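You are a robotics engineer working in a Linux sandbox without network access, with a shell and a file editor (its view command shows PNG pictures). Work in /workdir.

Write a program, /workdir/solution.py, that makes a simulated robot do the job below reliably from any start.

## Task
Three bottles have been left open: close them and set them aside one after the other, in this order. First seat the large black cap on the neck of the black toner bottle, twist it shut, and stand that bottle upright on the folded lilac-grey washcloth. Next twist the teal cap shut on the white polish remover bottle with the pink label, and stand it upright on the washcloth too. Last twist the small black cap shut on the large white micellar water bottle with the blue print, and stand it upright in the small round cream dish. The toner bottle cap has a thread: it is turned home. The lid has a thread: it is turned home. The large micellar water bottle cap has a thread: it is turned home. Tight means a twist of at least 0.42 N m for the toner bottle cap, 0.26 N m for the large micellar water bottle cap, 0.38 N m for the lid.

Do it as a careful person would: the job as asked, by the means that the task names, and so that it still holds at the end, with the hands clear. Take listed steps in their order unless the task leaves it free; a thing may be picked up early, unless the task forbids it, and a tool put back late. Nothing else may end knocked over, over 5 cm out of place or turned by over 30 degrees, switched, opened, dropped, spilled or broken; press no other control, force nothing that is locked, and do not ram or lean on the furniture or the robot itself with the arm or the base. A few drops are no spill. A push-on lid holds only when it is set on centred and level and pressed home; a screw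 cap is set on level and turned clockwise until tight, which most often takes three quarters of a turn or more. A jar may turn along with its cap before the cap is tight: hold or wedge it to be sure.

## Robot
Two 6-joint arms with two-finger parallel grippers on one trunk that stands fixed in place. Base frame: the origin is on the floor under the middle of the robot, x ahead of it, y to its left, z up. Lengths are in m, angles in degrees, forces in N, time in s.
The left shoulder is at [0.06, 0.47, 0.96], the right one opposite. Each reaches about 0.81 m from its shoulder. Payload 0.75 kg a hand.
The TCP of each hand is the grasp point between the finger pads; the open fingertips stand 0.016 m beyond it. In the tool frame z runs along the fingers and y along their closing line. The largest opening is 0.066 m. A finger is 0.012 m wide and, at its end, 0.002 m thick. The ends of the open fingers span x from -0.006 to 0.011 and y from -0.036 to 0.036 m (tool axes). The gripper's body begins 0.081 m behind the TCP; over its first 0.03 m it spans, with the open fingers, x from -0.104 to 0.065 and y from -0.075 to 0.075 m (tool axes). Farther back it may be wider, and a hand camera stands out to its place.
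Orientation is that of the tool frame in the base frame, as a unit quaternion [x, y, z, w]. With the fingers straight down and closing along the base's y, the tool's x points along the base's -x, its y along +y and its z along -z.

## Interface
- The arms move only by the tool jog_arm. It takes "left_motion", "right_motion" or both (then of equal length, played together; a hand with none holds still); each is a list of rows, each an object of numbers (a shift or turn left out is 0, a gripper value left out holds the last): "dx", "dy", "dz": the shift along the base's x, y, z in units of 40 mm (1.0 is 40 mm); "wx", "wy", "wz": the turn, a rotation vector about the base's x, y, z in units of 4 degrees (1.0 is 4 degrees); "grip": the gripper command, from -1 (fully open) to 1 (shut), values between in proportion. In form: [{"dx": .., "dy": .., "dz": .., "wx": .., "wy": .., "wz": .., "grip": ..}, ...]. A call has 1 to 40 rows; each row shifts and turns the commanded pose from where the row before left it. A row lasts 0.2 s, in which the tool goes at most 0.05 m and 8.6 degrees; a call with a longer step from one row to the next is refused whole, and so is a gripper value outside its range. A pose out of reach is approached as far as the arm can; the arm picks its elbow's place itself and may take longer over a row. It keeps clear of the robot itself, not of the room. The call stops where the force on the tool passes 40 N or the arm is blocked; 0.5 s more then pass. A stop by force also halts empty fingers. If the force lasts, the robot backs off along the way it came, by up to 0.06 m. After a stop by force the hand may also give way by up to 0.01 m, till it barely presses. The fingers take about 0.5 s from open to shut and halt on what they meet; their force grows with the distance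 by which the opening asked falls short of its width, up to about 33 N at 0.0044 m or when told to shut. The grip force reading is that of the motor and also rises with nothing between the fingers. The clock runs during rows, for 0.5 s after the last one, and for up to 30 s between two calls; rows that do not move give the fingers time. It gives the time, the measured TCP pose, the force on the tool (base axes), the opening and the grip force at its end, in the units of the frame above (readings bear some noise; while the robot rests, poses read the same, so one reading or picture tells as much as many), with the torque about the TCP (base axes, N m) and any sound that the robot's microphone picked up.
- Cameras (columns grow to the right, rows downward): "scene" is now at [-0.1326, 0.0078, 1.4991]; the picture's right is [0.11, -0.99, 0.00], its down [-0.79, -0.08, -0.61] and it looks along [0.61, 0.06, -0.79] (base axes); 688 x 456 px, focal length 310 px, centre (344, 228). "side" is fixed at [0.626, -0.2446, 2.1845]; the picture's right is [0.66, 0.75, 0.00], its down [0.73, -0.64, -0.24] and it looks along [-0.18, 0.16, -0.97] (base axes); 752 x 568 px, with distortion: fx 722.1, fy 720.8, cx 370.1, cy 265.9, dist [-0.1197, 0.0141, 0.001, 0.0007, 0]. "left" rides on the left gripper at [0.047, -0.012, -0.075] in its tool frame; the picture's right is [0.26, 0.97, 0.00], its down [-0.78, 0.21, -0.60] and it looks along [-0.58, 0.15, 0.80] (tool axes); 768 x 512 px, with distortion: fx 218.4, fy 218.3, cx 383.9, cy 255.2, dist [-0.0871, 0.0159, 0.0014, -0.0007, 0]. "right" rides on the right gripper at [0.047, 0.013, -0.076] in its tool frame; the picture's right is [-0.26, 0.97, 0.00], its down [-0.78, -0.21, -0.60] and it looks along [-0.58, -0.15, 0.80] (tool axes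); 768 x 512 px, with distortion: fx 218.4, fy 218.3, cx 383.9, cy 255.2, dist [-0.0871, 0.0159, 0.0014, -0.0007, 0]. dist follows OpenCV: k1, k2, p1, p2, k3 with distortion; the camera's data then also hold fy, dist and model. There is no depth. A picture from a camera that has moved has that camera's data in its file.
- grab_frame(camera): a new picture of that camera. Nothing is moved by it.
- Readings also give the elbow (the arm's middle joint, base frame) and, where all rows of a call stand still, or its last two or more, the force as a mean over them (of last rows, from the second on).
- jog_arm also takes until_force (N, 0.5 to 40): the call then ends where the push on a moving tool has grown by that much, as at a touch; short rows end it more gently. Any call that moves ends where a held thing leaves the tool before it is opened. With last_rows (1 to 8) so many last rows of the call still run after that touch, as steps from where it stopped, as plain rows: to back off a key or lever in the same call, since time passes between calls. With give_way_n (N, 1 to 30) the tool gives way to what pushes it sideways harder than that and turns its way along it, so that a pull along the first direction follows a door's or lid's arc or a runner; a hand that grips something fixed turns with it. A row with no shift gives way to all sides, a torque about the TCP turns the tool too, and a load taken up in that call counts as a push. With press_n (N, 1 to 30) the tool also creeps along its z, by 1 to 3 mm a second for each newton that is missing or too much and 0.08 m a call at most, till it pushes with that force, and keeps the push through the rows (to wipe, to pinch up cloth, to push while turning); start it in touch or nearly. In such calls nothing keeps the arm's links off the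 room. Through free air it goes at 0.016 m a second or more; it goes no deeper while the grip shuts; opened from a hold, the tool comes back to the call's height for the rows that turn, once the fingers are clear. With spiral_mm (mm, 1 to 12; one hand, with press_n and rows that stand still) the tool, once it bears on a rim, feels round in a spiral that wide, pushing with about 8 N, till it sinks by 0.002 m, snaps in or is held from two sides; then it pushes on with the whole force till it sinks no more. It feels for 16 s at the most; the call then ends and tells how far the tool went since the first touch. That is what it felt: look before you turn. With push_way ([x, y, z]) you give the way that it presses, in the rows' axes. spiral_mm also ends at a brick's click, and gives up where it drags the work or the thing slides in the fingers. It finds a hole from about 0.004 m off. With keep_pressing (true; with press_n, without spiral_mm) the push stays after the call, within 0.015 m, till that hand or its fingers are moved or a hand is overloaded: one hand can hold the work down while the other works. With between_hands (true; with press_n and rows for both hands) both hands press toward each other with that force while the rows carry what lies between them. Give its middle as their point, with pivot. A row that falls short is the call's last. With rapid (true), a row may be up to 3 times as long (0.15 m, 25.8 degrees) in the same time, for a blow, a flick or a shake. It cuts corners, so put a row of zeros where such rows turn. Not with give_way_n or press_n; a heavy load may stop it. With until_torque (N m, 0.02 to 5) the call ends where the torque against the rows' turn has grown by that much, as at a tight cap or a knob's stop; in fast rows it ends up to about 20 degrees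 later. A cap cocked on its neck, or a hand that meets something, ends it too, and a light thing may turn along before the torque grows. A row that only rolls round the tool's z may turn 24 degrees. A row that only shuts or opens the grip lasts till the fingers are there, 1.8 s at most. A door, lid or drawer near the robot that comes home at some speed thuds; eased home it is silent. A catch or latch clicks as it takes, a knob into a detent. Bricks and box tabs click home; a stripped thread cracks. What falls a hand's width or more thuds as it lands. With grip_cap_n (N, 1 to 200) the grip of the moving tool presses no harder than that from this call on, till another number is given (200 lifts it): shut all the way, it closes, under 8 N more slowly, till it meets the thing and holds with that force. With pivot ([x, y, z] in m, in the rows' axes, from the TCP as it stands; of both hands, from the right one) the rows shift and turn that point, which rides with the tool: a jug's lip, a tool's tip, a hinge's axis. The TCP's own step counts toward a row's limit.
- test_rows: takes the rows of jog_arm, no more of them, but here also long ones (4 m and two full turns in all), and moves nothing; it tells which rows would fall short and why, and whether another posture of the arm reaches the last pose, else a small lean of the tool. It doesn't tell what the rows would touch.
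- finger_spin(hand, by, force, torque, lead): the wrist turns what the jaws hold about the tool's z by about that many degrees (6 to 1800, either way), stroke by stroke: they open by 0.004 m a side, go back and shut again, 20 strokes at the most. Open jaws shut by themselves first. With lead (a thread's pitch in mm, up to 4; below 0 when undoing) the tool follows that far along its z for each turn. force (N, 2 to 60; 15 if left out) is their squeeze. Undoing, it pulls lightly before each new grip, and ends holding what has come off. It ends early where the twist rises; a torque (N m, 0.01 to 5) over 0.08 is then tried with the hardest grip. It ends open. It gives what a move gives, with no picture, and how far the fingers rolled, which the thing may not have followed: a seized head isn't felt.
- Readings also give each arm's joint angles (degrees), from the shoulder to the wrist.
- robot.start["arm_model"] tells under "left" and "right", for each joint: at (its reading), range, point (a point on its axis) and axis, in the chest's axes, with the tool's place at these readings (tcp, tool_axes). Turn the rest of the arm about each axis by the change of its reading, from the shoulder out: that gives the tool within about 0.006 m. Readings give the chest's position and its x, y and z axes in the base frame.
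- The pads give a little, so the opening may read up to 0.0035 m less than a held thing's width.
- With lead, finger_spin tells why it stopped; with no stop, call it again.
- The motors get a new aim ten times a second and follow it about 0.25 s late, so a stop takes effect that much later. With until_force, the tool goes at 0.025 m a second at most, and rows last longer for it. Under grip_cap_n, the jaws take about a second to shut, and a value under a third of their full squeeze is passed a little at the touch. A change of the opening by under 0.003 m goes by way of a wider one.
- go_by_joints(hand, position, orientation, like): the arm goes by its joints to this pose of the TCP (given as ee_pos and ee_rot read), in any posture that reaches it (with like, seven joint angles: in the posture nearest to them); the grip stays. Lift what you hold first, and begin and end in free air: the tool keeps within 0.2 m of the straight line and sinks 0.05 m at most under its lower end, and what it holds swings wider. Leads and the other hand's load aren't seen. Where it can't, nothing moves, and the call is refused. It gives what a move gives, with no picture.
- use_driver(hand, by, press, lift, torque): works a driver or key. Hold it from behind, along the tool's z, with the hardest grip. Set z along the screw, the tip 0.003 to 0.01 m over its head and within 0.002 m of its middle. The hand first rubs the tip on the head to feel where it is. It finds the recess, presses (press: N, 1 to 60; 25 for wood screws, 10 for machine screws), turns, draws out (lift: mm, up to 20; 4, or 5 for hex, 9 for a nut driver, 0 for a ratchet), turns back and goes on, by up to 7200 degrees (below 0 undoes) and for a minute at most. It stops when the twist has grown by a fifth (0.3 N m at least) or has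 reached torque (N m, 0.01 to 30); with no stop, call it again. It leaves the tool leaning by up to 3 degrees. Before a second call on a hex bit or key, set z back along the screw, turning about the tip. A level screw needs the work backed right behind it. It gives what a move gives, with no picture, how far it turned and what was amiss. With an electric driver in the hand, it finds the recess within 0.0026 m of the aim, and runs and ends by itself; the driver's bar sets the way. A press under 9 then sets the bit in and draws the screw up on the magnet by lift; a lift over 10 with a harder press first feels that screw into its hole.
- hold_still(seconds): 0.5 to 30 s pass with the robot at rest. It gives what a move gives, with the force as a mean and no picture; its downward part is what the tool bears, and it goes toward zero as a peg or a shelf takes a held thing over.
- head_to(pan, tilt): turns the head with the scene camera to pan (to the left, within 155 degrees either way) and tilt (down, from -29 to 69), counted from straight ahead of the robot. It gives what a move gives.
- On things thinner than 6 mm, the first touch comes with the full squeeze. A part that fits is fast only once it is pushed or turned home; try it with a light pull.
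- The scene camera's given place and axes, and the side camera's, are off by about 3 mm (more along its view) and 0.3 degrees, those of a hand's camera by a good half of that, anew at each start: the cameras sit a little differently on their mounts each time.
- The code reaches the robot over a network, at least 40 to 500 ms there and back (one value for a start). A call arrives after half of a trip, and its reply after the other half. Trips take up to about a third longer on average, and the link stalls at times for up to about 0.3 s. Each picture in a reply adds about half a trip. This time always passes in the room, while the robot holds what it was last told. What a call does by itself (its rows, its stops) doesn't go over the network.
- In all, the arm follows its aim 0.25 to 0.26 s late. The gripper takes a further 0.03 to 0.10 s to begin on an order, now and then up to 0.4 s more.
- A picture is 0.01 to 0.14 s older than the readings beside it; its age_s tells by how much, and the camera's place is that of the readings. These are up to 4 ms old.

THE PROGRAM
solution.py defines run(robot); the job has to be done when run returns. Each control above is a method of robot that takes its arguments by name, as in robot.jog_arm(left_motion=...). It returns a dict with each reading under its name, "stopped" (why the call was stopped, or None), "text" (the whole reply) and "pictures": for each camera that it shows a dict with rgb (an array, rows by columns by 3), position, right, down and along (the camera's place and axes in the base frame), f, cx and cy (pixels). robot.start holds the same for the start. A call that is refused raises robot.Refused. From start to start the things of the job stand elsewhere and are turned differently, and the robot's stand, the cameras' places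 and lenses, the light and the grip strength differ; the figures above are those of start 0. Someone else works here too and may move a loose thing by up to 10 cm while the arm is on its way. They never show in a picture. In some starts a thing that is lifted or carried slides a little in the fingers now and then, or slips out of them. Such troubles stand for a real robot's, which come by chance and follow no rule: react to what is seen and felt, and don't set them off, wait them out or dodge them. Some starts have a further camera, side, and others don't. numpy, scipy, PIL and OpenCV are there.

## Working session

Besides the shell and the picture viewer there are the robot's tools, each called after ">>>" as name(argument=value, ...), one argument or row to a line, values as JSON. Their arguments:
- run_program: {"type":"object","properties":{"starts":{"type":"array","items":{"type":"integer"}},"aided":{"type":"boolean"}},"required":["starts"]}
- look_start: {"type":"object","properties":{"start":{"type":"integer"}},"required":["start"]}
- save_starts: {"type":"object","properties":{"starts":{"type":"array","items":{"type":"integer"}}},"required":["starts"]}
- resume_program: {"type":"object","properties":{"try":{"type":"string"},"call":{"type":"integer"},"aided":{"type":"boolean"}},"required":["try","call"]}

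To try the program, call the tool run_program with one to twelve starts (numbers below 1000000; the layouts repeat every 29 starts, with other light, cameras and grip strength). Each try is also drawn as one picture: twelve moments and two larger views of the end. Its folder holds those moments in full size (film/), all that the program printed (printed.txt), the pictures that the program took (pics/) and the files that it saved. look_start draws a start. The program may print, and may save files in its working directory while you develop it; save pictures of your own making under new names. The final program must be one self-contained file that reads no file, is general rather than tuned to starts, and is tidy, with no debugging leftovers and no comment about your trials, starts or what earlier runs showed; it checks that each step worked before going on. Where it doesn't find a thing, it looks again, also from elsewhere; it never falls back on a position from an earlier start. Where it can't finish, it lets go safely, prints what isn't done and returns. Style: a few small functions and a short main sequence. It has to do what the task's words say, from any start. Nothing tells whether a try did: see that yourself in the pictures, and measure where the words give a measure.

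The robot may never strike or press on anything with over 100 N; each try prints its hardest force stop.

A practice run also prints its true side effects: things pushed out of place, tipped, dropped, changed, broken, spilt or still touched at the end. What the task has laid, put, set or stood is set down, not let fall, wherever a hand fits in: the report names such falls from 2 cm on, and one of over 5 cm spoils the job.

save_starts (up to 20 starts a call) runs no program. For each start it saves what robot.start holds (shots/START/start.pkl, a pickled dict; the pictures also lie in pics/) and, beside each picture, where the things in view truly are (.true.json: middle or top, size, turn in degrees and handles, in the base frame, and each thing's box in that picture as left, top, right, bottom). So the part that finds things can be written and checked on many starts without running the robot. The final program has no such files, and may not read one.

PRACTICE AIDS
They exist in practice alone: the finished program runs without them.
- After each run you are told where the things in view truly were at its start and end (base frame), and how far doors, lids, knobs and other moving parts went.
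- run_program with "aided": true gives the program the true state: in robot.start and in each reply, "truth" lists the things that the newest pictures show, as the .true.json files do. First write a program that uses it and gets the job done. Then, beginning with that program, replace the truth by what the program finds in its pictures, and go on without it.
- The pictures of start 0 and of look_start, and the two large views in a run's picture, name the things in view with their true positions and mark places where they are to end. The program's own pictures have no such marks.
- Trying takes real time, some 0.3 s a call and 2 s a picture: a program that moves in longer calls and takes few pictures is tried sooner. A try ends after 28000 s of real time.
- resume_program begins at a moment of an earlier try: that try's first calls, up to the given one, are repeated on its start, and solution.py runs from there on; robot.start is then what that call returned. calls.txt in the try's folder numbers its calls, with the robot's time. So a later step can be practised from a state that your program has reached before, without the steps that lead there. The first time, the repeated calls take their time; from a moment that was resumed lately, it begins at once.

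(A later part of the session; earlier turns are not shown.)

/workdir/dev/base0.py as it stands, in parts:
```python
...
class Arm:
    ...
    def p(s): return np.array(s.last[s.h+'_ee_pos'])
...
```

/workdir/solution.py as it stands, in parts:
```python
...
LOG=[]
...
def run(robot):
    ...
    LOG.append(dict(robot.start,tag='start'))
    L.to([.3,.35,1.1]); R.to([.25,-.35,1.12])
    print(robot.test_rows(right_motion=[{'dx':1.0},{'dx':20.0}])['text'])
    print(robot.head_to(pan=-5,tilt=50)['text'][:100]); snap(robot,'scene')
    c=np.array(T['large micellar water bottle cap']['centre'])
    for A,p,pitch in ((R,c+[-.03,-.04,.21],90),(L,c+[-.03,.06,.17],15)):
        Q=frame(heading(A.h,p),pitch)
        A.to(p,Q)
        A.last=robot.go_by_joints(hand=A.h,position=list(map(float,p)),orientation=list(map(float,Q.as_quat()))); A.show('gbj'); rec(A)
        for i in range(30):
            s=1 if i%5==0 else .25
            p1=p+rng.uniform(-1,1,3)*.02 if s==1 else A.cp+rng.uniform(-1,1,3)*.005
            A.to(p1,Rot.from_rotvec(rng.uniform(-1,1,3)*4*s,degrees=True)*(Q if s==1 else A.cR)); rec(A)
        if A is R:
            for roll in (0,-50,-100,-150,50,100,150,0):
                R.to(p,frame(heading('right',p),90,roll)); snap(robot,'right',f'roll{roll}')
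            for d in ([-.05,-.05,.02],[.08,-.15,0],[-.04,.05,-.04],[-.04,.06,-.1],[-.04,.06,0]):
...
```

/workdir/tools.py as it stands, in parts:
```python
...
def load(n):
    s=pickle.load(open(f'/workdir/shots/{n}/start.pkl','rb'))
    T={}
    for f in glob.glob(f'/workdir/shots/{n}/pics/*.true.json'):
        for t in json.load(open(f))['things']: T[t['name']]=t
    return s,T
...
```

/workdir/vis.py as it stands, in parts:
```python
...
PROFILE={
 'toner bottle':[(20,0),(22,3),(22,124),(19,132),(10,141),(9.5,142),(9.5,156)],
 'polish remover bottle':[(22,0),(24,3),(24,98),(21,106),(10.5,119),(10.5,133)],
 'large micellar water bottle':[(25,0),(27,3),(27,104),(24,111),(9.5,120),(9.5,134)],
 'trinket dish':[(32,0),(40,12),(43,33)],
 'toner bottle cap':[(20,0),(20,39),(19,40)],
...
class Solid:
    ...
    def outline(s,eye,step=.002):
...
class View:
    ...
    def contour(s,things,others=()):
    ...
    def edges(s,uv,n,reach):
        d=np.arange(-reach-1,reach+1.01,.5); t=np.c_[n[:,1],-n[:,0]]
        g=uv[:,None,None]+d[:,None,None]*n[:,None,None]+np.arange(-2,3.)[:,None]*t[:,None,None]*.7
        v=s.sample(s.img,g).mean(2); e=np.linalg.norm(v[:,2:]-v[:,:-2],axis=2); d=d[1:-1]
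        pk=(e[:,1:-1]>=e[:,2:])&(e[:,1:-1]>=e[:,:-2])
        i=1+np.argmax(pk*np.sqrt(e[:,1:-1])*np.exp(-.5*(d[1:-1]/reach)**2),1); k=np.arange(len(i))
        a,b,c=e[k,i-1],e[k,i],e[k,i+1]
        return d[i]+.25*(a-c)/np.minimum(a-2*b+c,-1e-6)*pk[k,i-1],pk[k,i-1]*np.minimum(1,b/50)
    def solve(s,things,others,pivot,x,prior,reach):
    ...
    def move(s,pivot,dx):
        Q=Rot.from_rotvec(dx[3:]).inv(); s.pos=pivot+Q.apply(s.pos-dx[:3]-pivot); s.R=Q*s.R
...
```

View /workdir/v.png

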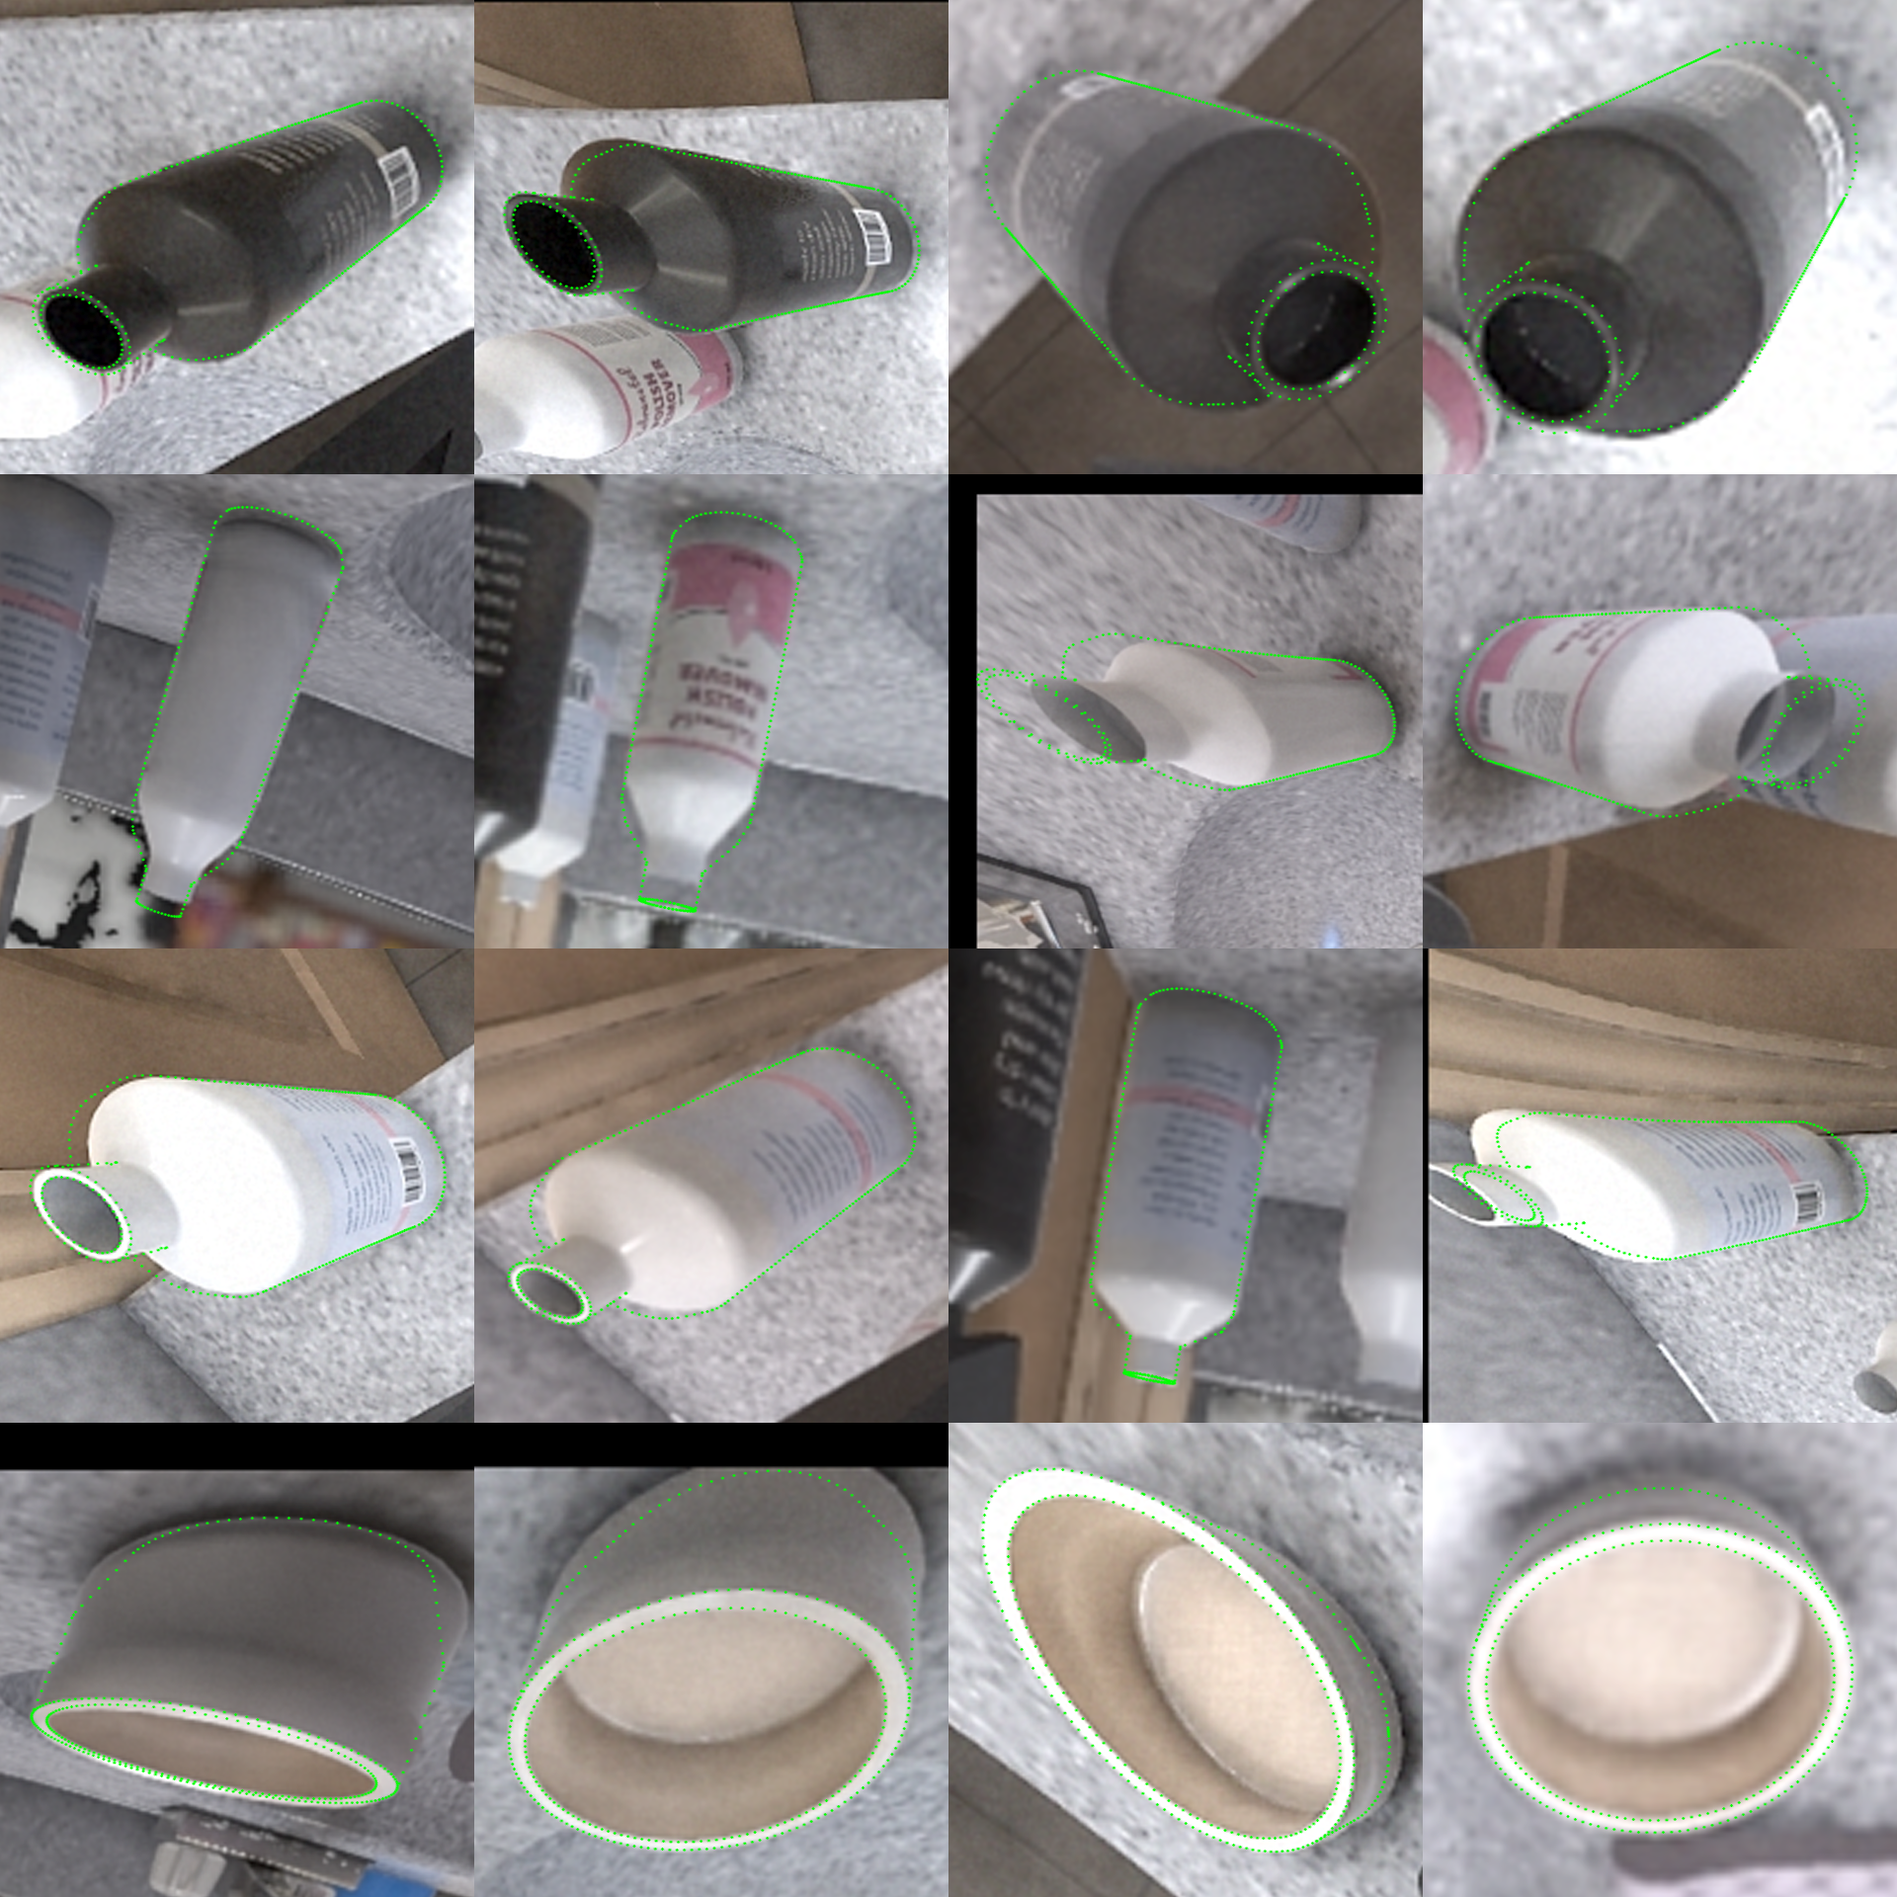

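```bash
cd /workdir && cat > a5.py <<'E'
from tools import *; from vis import *; import vis
V=pickle.load(open('V.pkl','rb'))
PROFILE.update({'toner bottle':[(21,0),(22,3),(22,129),(21,132),(9.5,142),(9.5,156)],
 'polish remover bottle':[(22,0),(23.5,3),(23.5,96),(22,100),(10.5,117),(10.2,127)],
 'large micellar water bottle':[(26,0),(27,3),(27,103),(26,106),(9.5,120),(9.5,134)],
 'trinket dish':[(32,0),(39,5),(41,13),(41,25),(43,31),(43,33)]})
del BORE['polish remover bottle']
def rereg():
    Q=[]
    for v,S in V:
        S=[Solid(o.name,o.foot) for o in S]; piv=v.pos.copy()
        for reach in (4,3,2,2):
            dx,q=v.solve(S,(),piv,np.zeros(6),np.array([.008]*3+[.1]*3),reach); v.move(piv,dx)
        Q.append(q)
    print('q',np.round(Q,2)); return Q
def score(name,views,sig):
    tot=0;n=0
    for v,S in views:
        t=[Solid(o.name,o.foot) for o in S if o.name==name]
        P,uv,nn,w,I=v.contour(t); off,st=v.edges(uv,nn,3)
        tot+=(w*st*np.exp(-.5*(off/sig)**2)).sum(); n+=w.sum()
    return tot/n
for it,(step,sig) in enumerate(((1,1.),(.5,.7),(.25,.5))):
    Q=rereg()
    for name in PROFILE:
        c=[]
        for (v,S),q in zip(V,Q):
            t=[o for o in S if o.name==name][0]
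            P=v.contour([t],[o for o in S if o is not t])[0]; d=v.pos-t.foot-[0,0,t.h[-1]]
            if q>.7 and len(P)>.85*len(t.outline(v.pos)[0]): c.append((np.linalg.norm(d),v,S))
        c.sort(key=lambda a:a[0]); views=[a[1:] for a in c[:24]]
        best=score(name,views,sig); p=np.array(PROFILE[name],float)
        for rep in range(3):
            for i in range(len(p)):
                for j in (0,1):
                    if (i,j)==(0,1): continue
                    for d in (step,-step):
                        p2=p.copy(); p2[i,j]+=d*(.5 if j==0 else 1)
                        if (np.diff(p2[:,1])<=0.1).any(): continue
                        PROFILE[name]=p2; sc=score(name,views,sig)
                        if sc>best+1e-4: best=sc;p=p2;break
            PROFILE[name]=p
            if name in BORE:
                for d in (step,-step):
                    b=BORE[name]; BORE[name]=b+d*4e-4; sc=score(name,views,sig)
                    if sc>best: best=sc;break
                    BORE[name]=b
        print(name,len(views),round(best,3),[tuple(a) for a in p.round(2).tolist()],BORE.get(name),flush=True)
pickle.dump(V,open('V.pkl','wb'))
E
time python3 a5.py
```

```text
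q [0.78 0.82 0.76 0.83 0.82 0.82 0.77 0.84 0.74 0.82 0.81 0.94 0.87 0.81 0.93 0.9  0.8  0.8  0.82 0.82 0.77 0.81 0.82 0.74 0.73 0.64 0.69 0.82 0.78 0.9  0.9  0.9  0.9  0.85 0.89 0.81 0.9  0.82 0.74
 0.86 0.82 0.77 0.68 0.66 0.51 0.73 0.69 0.71 0.74 0.82 0.81 0.88 0.83 0.79 0.88 0.88 0.8  0.74 0.83 0.75 0.71 0.79 0.82 0.65 0.57 0.68 0.71]
toner bottle 24 0.613 [(20.0, 0.0), (22.0, 6.0), (22.0, 128.0), (20.5, 132.0), (9.0, 143.0), (8.0, 156.0)] 0.008
polish remover bottle 16 0.548 [(21.5, 0.0), (24.5, 6.0), (23.5, 93.0), (20.5, 97.0), (11.0, 115.0), (10.7, 126.0)] None
large micellar water bottle 14 0.668 [(25.5, 0.0), (27.5, 5.0), (27.0, 103.0), (25.5, 105.0), (9.0, 121.0), (9.0, 134.0)] 0.0075
trinket dish 17 0.872 [(32.0, 0.0), (39.5, 4.0), (40.5, 13.0), (41.0, 26.0), (42.5, 32.0), (43.0, 33.0)] 0.0386
toner bottle cap 24 0.84 [(19.5, 0.0), (19.5, 39.0), (19.0, 40.0)] None
lid 24 0.728 [(13.5, 0.0), (13.0, 17.0), (12.5, 18.0)] None
large micellar water bottle cap 24 0.813 [(13.0, 0.0), (12.5, 17.0), (12.0, 18.0)] None
q [0.86 0.89 0.86 0.9  0.91 0.88 0.85 0.84 0.76 0.87 0.9  0.97 0.91 0.87 0.95 0.92 0.87 0.87 0.89 0.87 0.84 0.86 0.92 0.83 0.83 0.65 0.82 0.86 0.87 0.93 0.93 0.93 0.93 0.94 0.92 0.85 0.93 0.85 0.86
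 0.87 0.83 0.82 0.82 0.76 0.6  0.9  0.82 0.8  0.8  0.89 0.94 0.9  0.91 0.89 0.91 0.92 0.89 0.87 0.91 0.83 0.82 0.86 0.92 0.72 0.65 0.66 0.82]
toner bottle 24 0.587 [(20.5, 0.0), (22.0, 7.0), (22.0, 128.0), (20.25, 132.0), (9.0, 143.0), (7.75, 156.0)] 0.0078000000000000005
polish remover bottle 20 0.527 [(21.0, 0.0), (24.75, 7.0), (23.75, 91.5), (21.0, 96.5), (10.75, 114.0), (10.95, 126.0)] None
large micellar water bottle 15 0.629 [(25.75, 0.0), (27.5, 6.5), (27.0, 102.0), (25.5, 105.0), (9.0, 121.0), (9.25, 134.0)] 0.007699999999999999
trinket dish 18 0.837 [(32.5, 0.0), (39.5, 4.0), (40.5, 13.5), (40.5, 25.5), (42.5, 32.5), (43.0, 33.0)] 0.0388
toner bottle cap 24 0.789 [(19.75, 0.0), (19.5, 39.0), (19.0, 40.0)] None
lid 24 0.634 [(13.75, 0.0), (13.0, 17.0), (12.5, 18.0)] None
large micellar water bottle cap 24 0.76 [(12.75, 0.0), (12.75, 17.0), (12.5, 17.5)] None
q [0.89 0.9  0.88 0.91 0.92 0.89 0.88 0.88 0.8  0.89 0.92 0.96 0.91 0.89 0.95 0.92 0.88 0.89 0.92 0.86 0.84 0.86 0.93 0.82 0.83 0.66 0.82 0.88 0.88 0.92 0.94 0.92 0.93 0.92 0.91 0.86 0.93 0.85 0.82
 0.88 0.86 0.81 0.83 0.74 0.62 0.91 0.81 0.81 0.83 0.9  0.94 0.9  0.92 0.92 0.93 0.91 0.93 0.89 0.92 0.85 0.82 0.88 0.92 0.72 0.64 0.68 0.79]
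toner bottle 24 0.562 [(20.38, 0.0), (22.25, 6.75), (21.88, 128.25), (20.12, 132.0), (8.88, 143.75), (7.75, 156.0)] 0.0078000000000000005
polish remover bottle 20 0.459 [(20.88, 0.0), (24.75, 7.25), (23.88, 90.75), (21.25, 96.75), (10.75, 113.25), (10.95, 125.75)] None
large micellar water bottle 14 0.613 [(26.0, 0.0), (27.5, 7.0), (27.0, 101.75), (25.5, 105.0), (9.0, 121.0), (9.12, 134.0)] 0.007699999999999999
trinket dish 18 0.805 [(32.5, 0.0), (39.38, 4.0), (40.5, 13.5), (40.62, 25.5), (42.62, 32.5), (43.0, 33.0)] 0.0388
toner bottle cap 24 0.719 [(19.75, 0.0), (19.5, 39.0), (19.0, 40.0)] None
lid 24 0.523 [(13.75, 0.0), (13.0, 16.75), (12.5, 18.0)] None
large micellar water bottle cap 24 0.702 [(12.75, 0.0), (12.62, 17.0), (12.5, 17.25)] None
real	1m0.755s
user	0m59.669s
sys	0m1.268s
```

```bash
cd /workdir && mkdir -p src && cat > src/10_head.py <<'E'
"""Close three bottles and set them aside.

The right hand works from above: it brings each bottle within reach of both arms and puts its cap on.
The left hand works from the side: it holds the bottle against the twist and carries it to its place.
All the things are round, so they are found by fitting their outlines to the pictures. The same fit
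keeps track of how far each hand truly is from where its motors say.
"""
import cv2
import numpy as np
from scipy.spatial.transform import Rotation

X, Y, Z = np.eye(3)
DEG = np.pi / 180
COUNTER = 0.82

SHOULDER = {"left": np.array([0.06, 0.47, 0.96]), "right": np.array([0.06, -0.47, 0.96])}
JOINT_SIGN = {"left": np.array([-1, 1, 1, -1, 1, -1]), "right": np.ones(6)}
JOINT_AXES = (Z, Y, Y, Z, Y, Z)
LINKS = (0 * Z, 0.05955 * X + 0.3 * Z, 0.3 * Z, 0 * Z, 0 * Z, 0.1997 * Z)
# How far a joint's command runs ahead of the joint while its angle grows or shrinks.
LEAD_GROWING = np.array([0.14, -0.25, 0.0, 0.12, 0.15, 0.18]) * DEG
LEAD_SHRINKING = np.array([-0.14, -2.38, -0.72, -0.12, -0.3, -0.18]) * DEG

# Each thing's side profile as (radius, height) in mm, and the radius of the opening in its top.
SHAPES = {
    "toner bottle": ([(20, 0), (22, 3), (22, 128), (20.3, 132), (9.2, 143), (9.2, 156)], 7.8),
    "polish remover bottle": ([(21, 0), (24, 4), (24, 91), (21.3, 96.7), (11, 113.5), (11, 126)], 0),
    "micellar water bottle": ([(25, 0), (27, 3), (27, 102), (25.5, 105), (9.2, 121), (9.2, 134)], 7.7),
    "dish": ([(32.5, 0), (39.5, 4), (40.5, 25), (43, 33)], 38.8),
    "large black cap": ([(19.8, 0), (19.6, 39), (19, 40)], 0),
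    "teal cap": ([(13.7, 0), (13, 17), (12.5, 18)], 0),
    "small black cap": ([(12.8, 0), (12.7, 17.5)], 0),
}


class Trouble(Exception):
    """A step did not work."""


def turn(vector):
    return Rotation.from_rotvec(vector).as_matrix()


def length(vectors):
    return np.linalg.norm(vectors, axis=-1)


def unit(vectors):
    return vectors / (length(vectors)[..., None] + 1e-12)


def ring(radius, count):
    angles = np.linspace(0, 2 * np.pi, count, endpoint=False)
    return radius * np.c_[np.cos(angles), np.sin(angles), 0 * angles]


E
cat > src/20_thing.py <<'E'
class Thing:
    """A solid of revolution. Its pose is the middle of its foot and its tilt about x and y."""

    def __init__(self, name, foot=(0, 0, 0), axis=Z):
        profile, bore = SHAPES[name]
        self.name, self.bore = name, bore / 1000
        self.radii, self.heights = np.array(profile).T / 1000
        self.radius, self.height = self.radii.max(), self.heights[-1]
        self.pose = np.zeros(5)
        self.put(foot, axis)

    def put(self, foot, axis=Z):
        self.pose[:] = *foot, *(unit(np.cross(Z, axis)) * np.arccos(np.clip(axis[2], -1, 1)))[:2]

    @property
    def foot(self):
        return self.pose[:3].copy()

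    @property
    def axes(self):
        return turn([*self.pose[3:], 0])

    @property
    def axis(self):
        return self.axes[:, 2]

    def at(self, height):
        return self.foot + height * self.axis

    def outline(self, eye, step=0.002):
        """Points and tangents of the silhouette and of the top rim, as seen from eye."""
        eye = (eye - self.foot) @ self.axes
        radii, heights = np.r_[0, self.radii, 0], np.r_[0, self.heights, self.height]
        rise, spread = np.diff(heights), np.diff(radii)
        facing = -spread * (eye[2] - heights[:-1]) - rise * radii[:-1]
        points, tangents = [], []
        for i in range(1, len(radii) - 1):
            around = ring(1, max(40, int(2 * np.pi * radii[i] / step)))
            below, above = (rise[k] * (around @ eye) + facing[k] > 0 for k in (i - 1, i))
            around = around[below | above if i == len(radii) - 2 else below != above]
            points.append(around * radii[i] + heights[i] * Z)
            tangents.append(np.cross(Z, around))
            limit = rise[i] * length(eye[:2])
            if abs(facing[i]) < limit:
                for angle in np.arctan2(eye[1], eye[0]) + np.array([1, -1]) * np.arccos(-facing[i] / limit):
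                    out = np.array([np.cos(angle), np.sin(angle), 0])
                    slope = spread[i] * out + rise[i] * Z
                    count = max(1, int(rise[i] / step))
                    points.append(radii[i] * out + heights[i] * Z + np.outer((np.arange(count) + 0.5) / count, slope))
                    tangents.append(np.tile(unit(slope), (count, 1)))
        if self.bore and eye[2] > self.height:
            around = ring(1, max(40, int(2 * np.pi * self.bore / step)))
            points.append(around * self.bore + self.height * Z)
            tangents.append(np.cross(Z, around))
        return np.vstack(points) @ self.axes.T + self.foot, np.vstack(tangents) @ self.axes.T

    def hides(self, points, eye, grow):
        """Which of the points lie behind this thing."""
        start = (points - self.foot) @ self.axes
        ray = (eye - points) @ self.axes + 1e-9
        nearest = -(start[:, :2] * ray[:, :2]).sum(1) / (ray[:, :2] ** 2).sum(1)
        along = np.c_[nearest, (self.heights - start[:, 2:]) / ray[:, 2:]]
        probe = start[:, None] + along[..., None] * ray[:, None]
        inside = length(probe[..., :2]) < np.interp(probe[..., 2], self.heights, self.radii) + grow
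        inside &= np.abs(probe[..., 2] - self.height / 2) < self.height / 2 + 1e-6
        return (inside & (along > 0.003) & (along < 1)).any(1)


E
cat > src/30_view.py <<'E'
class View:
    """A picture with its camera."""

    def __init__(self, picture):
        self.image = picture["rgb"].astype(np.float32)
        self.given = (np.array(picture["position"], float),
                      Rotation.from_matrix(np.c_[picture["right"], picture["down"], picture["along"]]).as_matrix())
        self.eye, self.axes = self.given
        self.focal = np.array([picture["f"], picture.get("fy", picture["f"])])
        self.centre = np.array([picture["cx"], picture["cy"]]) - 0.5
        self.dist = np.array(picture.get("dist", np.zeros(5)), float)
        self.free = np.ones(self.image.shape[:2], np.uint8)

    def project(self, points):
        seen = (points - self.eye) @ self.axes
        x, y = (seen[..., k] / np.maximum(seen[..., 2], 1e-3) for k in (0, 1))
        k1, k2, p1, p2, k3 = self.dist
        r2 = x * x + y * y
        gain = 1 + r2 * (k1 + r2 * (k2 + r2 * k3))
        u = x * gain + 2 * p1 * x * y + p2 * (r2 + 2 * x * x)
        v = y * gain + 2 * p2 * x * y + p1 * (r2 + 2 * y * y)
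        return np.clip(np.stack([u, v], -1) * self.focal + self.centre, -5000, 5000)

    def cover(self, corners):
        """Mark what lies behind a convex part of the robot as hidden."""
        share = np.linspace(0, 1, 6)[:, None, None, None]
        between = (corners[:, None] * share + corners[None] * (1 - share)).reshape(-1, 3)
        between = between[(between - self.eye) @ self.axes[:, 2] > 0.005]
        if len(between):
            cv2.fillConvexPoly(self.free, cv2.convexHull(self.project(between).astype(np.int32)), 0)

    def contour(self, thing, others=()):
        """The visible outline: points, their pixels, normals and weights, and the share that is visible."""
        points, tangents = thing.outline(self.eye)
        shown = (sample(self.free, self.project(points)) > 0) & ~thing.hides(points, self.eye, -0.0003)
        for other in others:
            if other.name != thing.name:
                shown &= ~other.hides(points, self.eye, 0.001)
        points = points[shown]
        pixels = self.project(points)
        step = self.project(points + 0.001 * tangents[shown]) - pixels
        return points, pixels, unit(step)[:, ::-1] * [-1, 1], np.minimum(1, length(step)), shown.mean()

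    def edges(self, pixels, normals, reach):
        """How far along each normal the nearest clear edge lies, and how clear it is (0 to 1)."""
        steps = np.arange(-reach - 1, reach + 1.1, 0.5)
        across = np.linspace(-1.4, 1.4, 5)[:, None] * (normals[:, ::-1] * [1, -1])[:, None, None]
        strip = sample(self.image, pixels[:, None, None] + steps[:, None, None] * normals[:, None, None] + across)
        strip = strip.mean(2)
        change, steps = length(strip[:, 2:] - strip[:, :-2]), steps[2:-2]
        before, here, after = change[:, :-2], change[:, 1:-1], change[:, 2:]
        peaks = here * ((here >= before) & (here >= after))
        best = np.arange(len(pixels)), np.argmax(np.sqrt(peaks) * np.exp(-0.5 * (steps / reach) ** 2), 1)
        fine = 0.25 * (before - after)[best] / np.minimum((before - 2 * here + after)[best], -1e-6)
        return steps[best[1]] + np.clip(fine, -0.25, 0.25), np.minimum(1, peaks[best] / 50)

    def measure(self, thing, others, reach):
        """For the visible outline: pixel offsets to the edges, their change with a twist of the
        thing about the origin, the edges' clarity and the points' weights."""
        points, pixels, normals, weights, _ = self.contour(thing, others)
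        if not len(points):
            return np.zeros(0), np.zeros((0, 6)), np.zeros(0), np.zeros(0)
        offsets, clarity = self.edges(pixels, normals, reach)
        slope = np.stack([((self.project(points + 1e-4 * e) - pixels) * normals).sum(1) / 1e-4 for e in (X, Y, Z)], 1)
        return offsets, np.c_[slope, np.cross(points, slope)], clarity, weights

    def match(self, thing, others=()):
        """The share of the visible outline that lies on edges."""
        offsets, _, clarity, weights = self.measure(thing, others, 3)
        return (weights * (np.abs(offsets) < 0.9) * (clarity > 0.15)).sum() / (weights.sum() + 1e-9)

    def edge_field(self, blur):
        """Edge directions (as doubled angles) of about unit size, spread over a few pixels."""
        smooth = cv2.GaussianBlur(self.image, (0, 0), 1.0)
        gx, gy = cv2.Sobel(smooth, cv2.CV_32F, 1, 0) / 8, cv2.Sobel(smooth, cv2.CV_32F, 0, 1) / 8
        xx, yy, xy = (gx * gx).sum(2), (gy * gy).sum(2), (gx * gy).sum(2)
        return cv2.GaussianBlur(np.dstack([xx - yy, 2 * xy]) * (self.free / (xx + yy + 200))[..., None], (0, 0), blur)

    def agreement(self, field, places, normals, weights):
        """How well an outline fits the edge field at each of many places."""
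        doubled = np.c_[normals[:, 0] ** 2 - normals[:, 1] ** 2, 2 * normals[:, 0] * normals[:, 1]]
        return (sample(field, self.project(places)) * doubled).sum(2) @ weights / (weights.sum() + 1e-9)


def sample(image, pixels):
    grid = np.asarray(pixels, np.float32).reshape(len(pixels), -1, 2)
    return cv2.remap(image, grid, None, cv2.INTER_LINEAR).reshape(pixels.shape[:-1] + image.shape[2:])


def twist_about(point):
    """The matrix that turns a shift and turn about point into one about the origin."""
    matrix = np.eye(6)
    matrix[:3, 3:] = np.cross(point, np.eye(3)).T
    return matrix


def robust_step(slopes, offsets, weights, prior, drift, reach):
    """One least-squares step that discounts stray edges. Returns the step and the information after it."""
    step = np.zeros(len(drift))
    for scale in np.maximum(0.5, reach / np.array([1, 2, 4, 4])):
        trust = 0.3 * weights / (1 + ((offsets - slopes @ step) / scale) ** 2) ** 2
        information = slopes.T @ (slopes * trust[:, None]) + prior
        step = np.linalg.solve(information, slopes.T @ (trust * offsets) - prior @ drift)
    return step, information


def fit(view, thing, spread, others=(), reaches=(6, 4, 3, 2, 2)):
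    """Move one thing onto its outline in a view whose camera is taken as known."""
    first, prior = thing.pose.copy(), np.diag(np.array(spread) ** -2.0)
    for reach in reaches:
        offsets, slopes, clarity, weights = view.measure(thing, others, reach)
        slopes = slopes @ twist_about(thing.foot)[:, :5]
        thing.pose += robust_step(slopes, offsets, weights * clarity, prior, thing.pose - first, reach)[0]
    return view.match(thing, others)


E
cat > src/40_arm.py <<'E'
def chain(side, angles):
    """TCP, tool axes and Jacobian of an arm."""
    point, axes, pivots = SHOULDER[side], np.eye(3), []
    for angle, axis, link in zip(angles, JOINT_AXES, LINKS):
        pivots.append((point, axes @ axis))
        axes = axes @ turn(axis * angle)
        point = point + axes @ link
    return point, axes, np.array([np.r_[np.cross(axis, point - at), axis] for at, axis in pivots]).T


def box(xs, ys, zs):
    return np.array([[x, y, z] for x in xs for y in ys for z in zs])


class Arm:
    """One arm. Its poses are the true ones: the readings corrected by the joint errors seen so far."""

    def __init__(self, robot, side, errors):
        self.robot, self.side = robot, side
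        self.joint_error, self.mount_error = errors[:6], errors[6:]
        self.fixed_joint = 5 if side == "right" else 3
        self.up = -Z
        self.lead = np.array([0, -1.2, -0.4, 0, 0, 0]) * DEG
        self.read(robot.start)

    def read(self, reply):
        self.reply = reply
        self.angles = np.delete(reply[self.side + "_joint angles"], 2) * DEG * JOINT_SIGN[self.side]
        tcp, _, jacobian = chain(self.side, self.angles)
        self.angles[:3] += np.linalg.solve(jacobian[:3, :3], reply[self.side + "_ee_pos"] - tcp)
        self.opening = reply[self.side + "_opening"]
        return reply

    @property
    def tcp(self):
        return chain(self.side, self.angles + self.joint_error)[0]

    @property
    def axes(self):
        return chain(self.side, self.angles + self.joint_error)[1]

    def fingers(self, opening):
        """The fingers as convex parts in tool axes."""
        cuts = [box(xs, (-0.001, thick), (z,)) + Y * opening / 2 for xs, thick, z in (
            ((-0.006, 0.011), 0.003, 0.017), ((-0.014, 0.019), 0.022, -0.03),
            ((-0.02, 0.021), 0.044, -0.05), ((-0.03, 0.021), 0.044, -0.08))]
        return [np.vstack(cuts[i:i + 2]) * [1, sign, 1] for i in range(3) for sign in (1, -1)]

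    def correct(self, view):
        """Put the hand's camera where it truly is. Returns its twist per change of the errors."""
        read_tcp, read_axes, _ = chain(self.side, self.angles)
        tcp, axes, jacobian = chain(self.side, self.angles + self.joint_error)
        change = axes @ read_axes.T
        view.eye = tcp + change @ (view.given[0] - read_tcp) + axes @ self.mount_error
        view.axes = change @ view.given[1]
        return np.c_[twist_about(tcp) @ jacobian, np.r_[axes, np.zeros((3, 3))]]

    def solve(self, tcp, up, angles):
        """Joint angles that put the TCP there with the tool's vector up upright; one joint stays as given."""
        angles, moving = angles.copy(), np.arange(6) != self.fixed_joint
        for _ in range(30):
            point, axes, jacobian = chain(self.side, angles + self.joint_error)
            miss = np.r_[tcp - point, np.cross(axes @ up, Z)[:2]]
            if length(miss) < 1e-5:
                return angles
            step = np.linalg.solve(jacobian[:5, moving], miss)
            angles[moving] += step * min(1, 0.3 / np.abs(step).max())
            angles[2] = max(angles[2], 20 * DEG)
        raise Trouble(f"the {self.side} hand cannot reach {np.round(tcp, 3)}")

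    def jog(self, rows, **options):
        return self.read(self.robot.jog_arm(**{self.side + "_motion": rows}, **options))

    def follow(self, path, **options):
        """Run through joint angles, with each command ahead of its joint by what friction holds back."""
        start = last = self.angles
        tcp, axes, _ = chain(self.side, last + self.lead)
        rows = []
        for angles in path:
            change = (angles - last) * len(path)
            self.lead = np.select([change > 0.04 * DEG, change < -0.04 * DEG], [LEAD_GROWING, LEAD_SHRINKING], self.lead)
            new_tcp, new_axes, _ = chain(self.side, angles + self.lead)
            row = np.r_[(new_tcp - tcp) / 0.04, Rotation.from_matrix(new_axes @ axes.T).as_rotvec() / (4 * DEG)]
            parts = int(max(length(row[:3]) / 1.2, length(row[3:]) / 2.1)) + 1
            rows += [dict(zip(("dx", "dy", "dz", "wx", "wy", "wz"), (row / parts).tolist()))] * parts
            tcp, axes, last = new_tcp, new_axes, angles
        for first in range(0, len(rows), 40):
            reply = self.jog(rows[first:first + 40], **options)
            if reply["stopped"] or "out of reach" in reply["text"]:
                return False
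        self.strain = last + self.lead - self.angles
        self.lead = np.clip(self.strain, LEAD_SHRINKING, LEAD_GROWING)
        return True

    def move(self, tcp, roll=None, step=0.02, **options):
        """Go there in a straight line. Tells whether the arm got through."""
        start, start_up, angles = self.tcp, self.axes[2], self.angles.copy()
        first = angles[self.fixed_joint]
        goal = roll if roll is not None else first if self.side == "right" else 0
        count = int(max(length(tcp - start) / step, abs(goal - first) / (7 * DEG), length(self.up - start_up) / 0.1)) + 1
        path = []
        for share in np.arange(1, count + 1) / count:
            angles[self.fixed_joint] = first + share * (goal - first)
            angles = self.solve(start + share * (tcp - start), unit(start_up + share * (self.up - start_up)), angles)
            path.append(angles.copy())
        return self.follow(path, **options)

    def settle(self, tcp, within=0.001, tries=5):
        """Repeat short moves until the TCP rests there."""
        for _ in range(tries):
            if length((tcp - self.tcp) * [1, 1, 0.6]) < within and length(self.axes[2] - self.up) < 0.7 * DEG:
                break
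            self.move(tcp, step=0.004)

    def grip(self, opening, **options):
        self.jog([{"grip": float(np.clip(1 - opening / 0.033, -1, 1))}, {}], **options)


E
cat > src/50_world.py <<'E'
STANDING = np.array([0.01, 0.01, 1e-4, 1e-3, 1e-3])


class World:
    """What is known of the things, the arms' errors and the head camera's error, with its covariance."""

    def __init__(self, robot):
        self.robot = robot
        self.slots = {"right": slice(0, 9), "left": slice(9, 18), "scene": slice(18, 24)}
        self.slots.update({name: slice(24 + 5 * i, 29 + 5 * i) for i, name in enumerate(SHAPES)})
        arm_spread = np.r_[np.array([1, 1, 1.5, 2.5, 2.5, 3]) * DEG, [0.0015] * 3]
        spread = np.r_[arm_spread, arm_spread, [0.003] * 3, [0.3 * DEG] * 3, np.tile(STANDING, len(SHAPES))]
        self.state, self.covariance = np.zeros(len(spread)), np.diag(spread ** 2)
        self.arms = {side: Arm(robot, side, self.state[self.slots[side]]) for side in SHOULDER}
        self.left, self.right = self.arms["left"], self.arms["right"]
        self.things = {name: Thing(name) for name in SHAPES}
        for name, thing in self.things.items():
            thing.pose = self.state[self.slots[name]]
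        self.known = []

    def note(self, thing, foot, spread=STANDING, axis=Z):
        """Start a thing afresh at a place."""
        slot = self.slots[thing.name]
        thing.put(foot, axis)
        self.covariance[slot, :] = self.covariance[:, slot] = 0
        self.covariance[slot, slot] = np.diag(np.array(spread) ** 2)
        if thing not in self.known:
            self.known.append(thing)

    def forget(self, thing):
        if thing in self.known:
            self.known.remove(thing)

    def loosen(self, name, spread):
        index = self.slots[name].start + np.arange(len(spread))
        self.covariance[index, index] += np.array(spread) ** 2

    def correct(self, view):
        if view.camera in self.arms:
            return self.arms[view.camera].correct(view)
        error = self.state[self.slots["scene"]]
        view.eye, view.axes = view.given[0] + error[:3], turn(error[3:]) @ view.given[1]
        return twist_about(view.eye)

    def picture(self, camera):
        view = View(self.robot.grab_frame(camera=camera)["pictures"][camera])
        view.camera = camera
        self.correct(view)
        for arm in self.arms.values():
            for part in arm.fingers(arm.opening):
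                view.cover(part @ arm.axes.T + arm.tcp)
        return view

    def find_turn(self, view, span=8):
        """Search for the turn of the hand about its fingertips that lays all outlines on their edges."""
        arm = self.arms[view.camera]
        contours = [view.contour(thing, self.known) for thing in self.known]
        points, normals, weights = (np.concatenate([c[k] for c in contours])[::3] for k in (0, 2, 3))
        steps = np.arange(-span, span + 1) * DEG
        turns = box(steps, steps, steps)
        places = np.einsum("kij,nj->kni", turn(turns), points - arm.tcp) + arm.tcp
        best = turns[np.argmax(view.agreement(view.edge_field(1.5), places, normals, weights))]
        jacobian = chain(arm.side, arm.angles + arm.joint_error)[2]
        return np.linalg.solve(jacobian.T @ jacobian + 1e-4 * np.eye(6), jacobian.T @ np.r_[0, 0, 0, -best])

    def update(self, view, first=False, hiding=()):
        """Fit the camera and the known things to a picture together. Returns each visible thing's match."""
        if view.camera in self.arms:
            self.loosen(view.camera, np.array([0.06, 0.06, 0.08, 0.15, 0.15, 0.15]) * DEG)
        for thing in self.known:
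            self.loosen(thing.name, [0.0003] * 2)
        before, prior = self.state.copy(), np.linalg.inv(self.covariance)
        guess = self.find_turn(view) if first else 0
        others = [*self.known, *hiding]
        used = [thing for thing in self.known if view.contour(thing, others)[4] > 0.2]
        matches = {}
        while used:
            if first:
                self.arms[view.camera].joint_error += guess
            for reach in (8, 6, 4, 3, 2, 2) if view.camera in self.arms else (3, 2, 2):
                motion, blocks = self.correct(view), []
                for thing in used:
                    offsets, slopes, clarity, weights = view.measure(thing, others, reach)
                    rows = np.zeros((len(offsets), len(before)))
                    rows[:, self.slots[view.camera]] = -slopes @ motion
                    rows[:, self.slots[thing.name]] = slopes @ twist_about(thing.foot)[:, :5]
                    blocks.append((rows, offsets, weights * clarity))
                step, information = robust_step(*map(np.concatenate, zip(*blocks)), prior, self.state - before, reach)
                self.state += step
            self.correct(view)
            matches.update({thing: view.match(thing, others) for thing in used})
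            worst = min(used, key=matches.get)
            if matches[worst] > 0.5:
                self.covariance = np.linalg.inv(information)
                break
            used.remove(worst)
            self.state[:] = before
        self.correct(view)
        return matches


E
cat > dev/debug.py <<'E'
# ---- development only ----
import pickle
np.set_printoptions(precision=4, suppress=True, linewidth=220)
TRUE_NAME={"toner bottle":"toner bottle","polish remover bottle":"polish remover bottle","micellar water bottle":"large micellar water bottle","dish":"trinket dish","large black cap":"toner bottle cap","teal cap":"lid","small black cap":"large micellar water bottle cap"}
TRUTH={}; LOG=[]; NCALL=[0]
class Spy:
    def __init__(s,robot): s.r=robot; s.start=robot.start; s.Refused=robot.Refused; s.take(robot.start)
    def take(s,r):
        for t in r.get('truth',[]): TRUTH[t['name']]=t
    def __getattr__(s,name):
        def call(**k):
            r=getattr(s.r,name)(**k); s.take(r); NCALL[0]+=1
            if name=='grab_frame': s.pic=r['pictures'][k['camera']]; return r
            h=k.get('hand') or ('left' if 'left_motion' in k else 'right')
            if 't' not in r: print(NCALL[0],name,r['text']); return r
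            opts={a:(len(b) if 'motion' in a else b) for a,b in k.items() if a not in('hand','position','orientation','like')}
            extra=[l for l in r['text'].split('\n') if l.split(':')[0] not in s.start and 'joints allow' not in l and 'mean force' not in l and 'stops so far' not in l]
            print(f"#{NCALL[0]} {r['t']:.0f}s {name if name!='jog_arm' else ''}{opts} p",r[h+'_ee_pos'],'F',r[h+'_ft_force'],'T',r[h+'_torque'],'o',r[h+'_opening'],r[h+'_finger_force'],'q',r[h+'_joint angles'][4:],*extra)
            return r
        return call
def true_foot(name):
    t=TRUTH[TRUE_NAME[name]]; return np.array([*t['centre'][:2],t['foot_top_z'][0]])
def tell(*names):
    for n in names:
        t=TRUTH.get(TRUE_NAME[n]); print('   TRUE',n,t and {k:v for k,v in t.items() if k not in ('name','size')})
def draw(view,things,tag=''):
    im=(view.image*(.75+.25*view.free[...,None])).astype(np.uint8); im=cv2.resize(im,None,fx=2,fy=2,interpolation=cv2.INTER_CUBIC)
    for t in things:
        for u in view.contour(t,things)[1]:
            cv2.circle(im,tuple(np.round((u*2+.5)*16).astype(int).tolist()),8,(0,255,0),-1,cv2.LINE_AA,4)
    cv2.imwrite(f'fit_{NCALL[0]:03d}_{view.camera}{tag}.jpg',im[:,:,::-1],[1,88])
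_update=World.update
def update(self,view,*a,**k):
    arm=self.arms.get(view.camera); p0=arm.tcp if arm else view.eye; R0=view.axes
    m=_update(self,view,*a,**k)
    print(f'#{NCALL[0]} LOOK',view.camera,'shift',(((arm.tcp if arm else view.eye)-p0)*1e3).round(1),Rotation.from_matrix(view.axes@R0.T).as_rotvec(degrees=True).round(2),{t.name[:7]:round(float(v),2) for t,v in m.items()},*(((arm.joint_error/DEG).round(2),(arm.mount_error*1e3).round(1)) if arm else ()))
    draw(view,self.known+list(k.get('hiding',())))
    return m
World.update=update
E
cat > dev/e3.py <<'E'
def side_posture(arm,tcp,pitch):
    arm.up=np.array([-np.cos(pitch),0,-np.sin(pitch)])
    d=tcp-SHOULDER['left']
    q=arm.solve(tcp,arm.up,np.array([np.arctan2(d[1],d[0]),.3,2.,0,-.4,0]))
    p,R,_=chain('left',q+arm.lead)
    arm.read(arm.robot.go_by_joints(hand='left',position=p.tolist(),orientation=Rotation.from_matrix(R).as_quat().tolist(),like=np.insert(q*JOINT_SIGN['left']/DEG,2,0).tolist()))
def run(robot):
    robot=Spy(robot); w=World(robot); L,R=w.left,w.right
    for n,t in w.things.items(): w.note(t,true_foot(n),[.0004,.0004,1e-4,1e-3,1e-3])
    bottle,cap=w.things['toner bottle'],w.things['large black cap']
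    L.move(np.array([.3,.08,1.08]))
    w.update(w.picture('left'),first=True)
    head=unit((bottle.foot-SHOULDER['left'])*[1,1,0])
    side_posture(L,np.array([.4,.15,1.02]),12*DEG)
    mid=w.things['small black cap'].foot+[-.02,-.04,.22]
    R.move(mid,roll=0); w.update(w.picture('right'),first=True)
    R.move(mid,roll=130*DEG); w.update(w.picture('right'))
    R.move(mid,roll=-110*DEG); w.update(w.picture('right'))
    R.move(cap.at(.2),roll=-40*DEG)
    R.move(cap.at(.08)); w.update(w.picture('right'))
    R.settle(cap.at(.07))
    R.move(cap.at(.032),step=.008); R.settle(cap.at(.032)); w.update(w.picture('right')); R.settle(cap.at(.032))
    print('cap in tool',(cap.foot-R.tcp)@R.axes)
    R.grip(0); hold=(cap.foot-R.tcp)@R.axes*[1,0,1]; w.forget(cap)
    R.move(R.tcp+[0,0,.19])
    def held():
        v=w.picture('right'); cap.put(R.tcp+R.axes@hold,-R.axes[:,2]); w.update(v,hiding=[cap]); cap.put(R.tcp+R.axes@hold,-R.axes[:,2])
        m=fit(v,cap,[.002,.002,.002,.05,.05]); draw(v,w.known+[cap],'h')
        print('held',m,(cap.foot-R.tcp)@R.axes,cap.axis@R.axes,'world',cap.at(cap.height/2),'bottle',bottle.at(bottle.height),bottle.axis); tell(cap.name,bottle.name)
    held()
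    g=.065
    L.move(bottle.at(.12)-head*.14); w.update(w.picture('left'))
    L.move(bottle.at(g)-head*.06); L.settle(bottle.at(g)-head*.05); w.update(w.picture('left'))
    L.settle(bottle.at(g)-head*.045)
    L.move(bottle.at(g),step=.008); L.settle(bottle.at(g)); w.update(w.picture('left')); L.settle(bottle.at(g))
    L.grip(0)
    w.note(bottle,bottle.foot,[.002,.002,.0003,.02,.02])
    R.move(bottle.at(bottle.height+.05)-R.axes[:,0]*.04); held()
    R.move(bottle.at(bottle.height+.012)-R.axes@hold);R.settle(bottle.at(bottle.height+.008)-R.axes@hold); held()
    R.settle(bottle.at(bottle.height+.004)-R.axes@hold)
    for d in (0,-.004,-.008,-.012,-.016,-.02):
        R.move(bottle.at(bottle.height+d)-R.axes@hold,step=.002); print(d,'cap foot - mouth',R.tcp+R.axes@hold-bottle.at(bottle.height),'strain',R.strain/DEG)
    held(); w.picture('scene')
    R.jog([{}]*5,press_n=5); print('cap foot - mouth',R.tcp+R.axes@hold-bottle.at(bottle.height)); held()
    pickle.dump((w.state,w.covariance),open('state.pkl','wb'))
    R.read(robot.finger_spin(hand='right',by=720,force=20,torque=.55,lead=3)); print('cap foot - mouth',R.tcp+R.axes@hold-bottle.at(bottle.height)); held()
    w.picture('scene'); w.picture('left')
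E
cat src/*.py dev/debug.py dev/e3.py > solution.py
```

```text
(no output)
```

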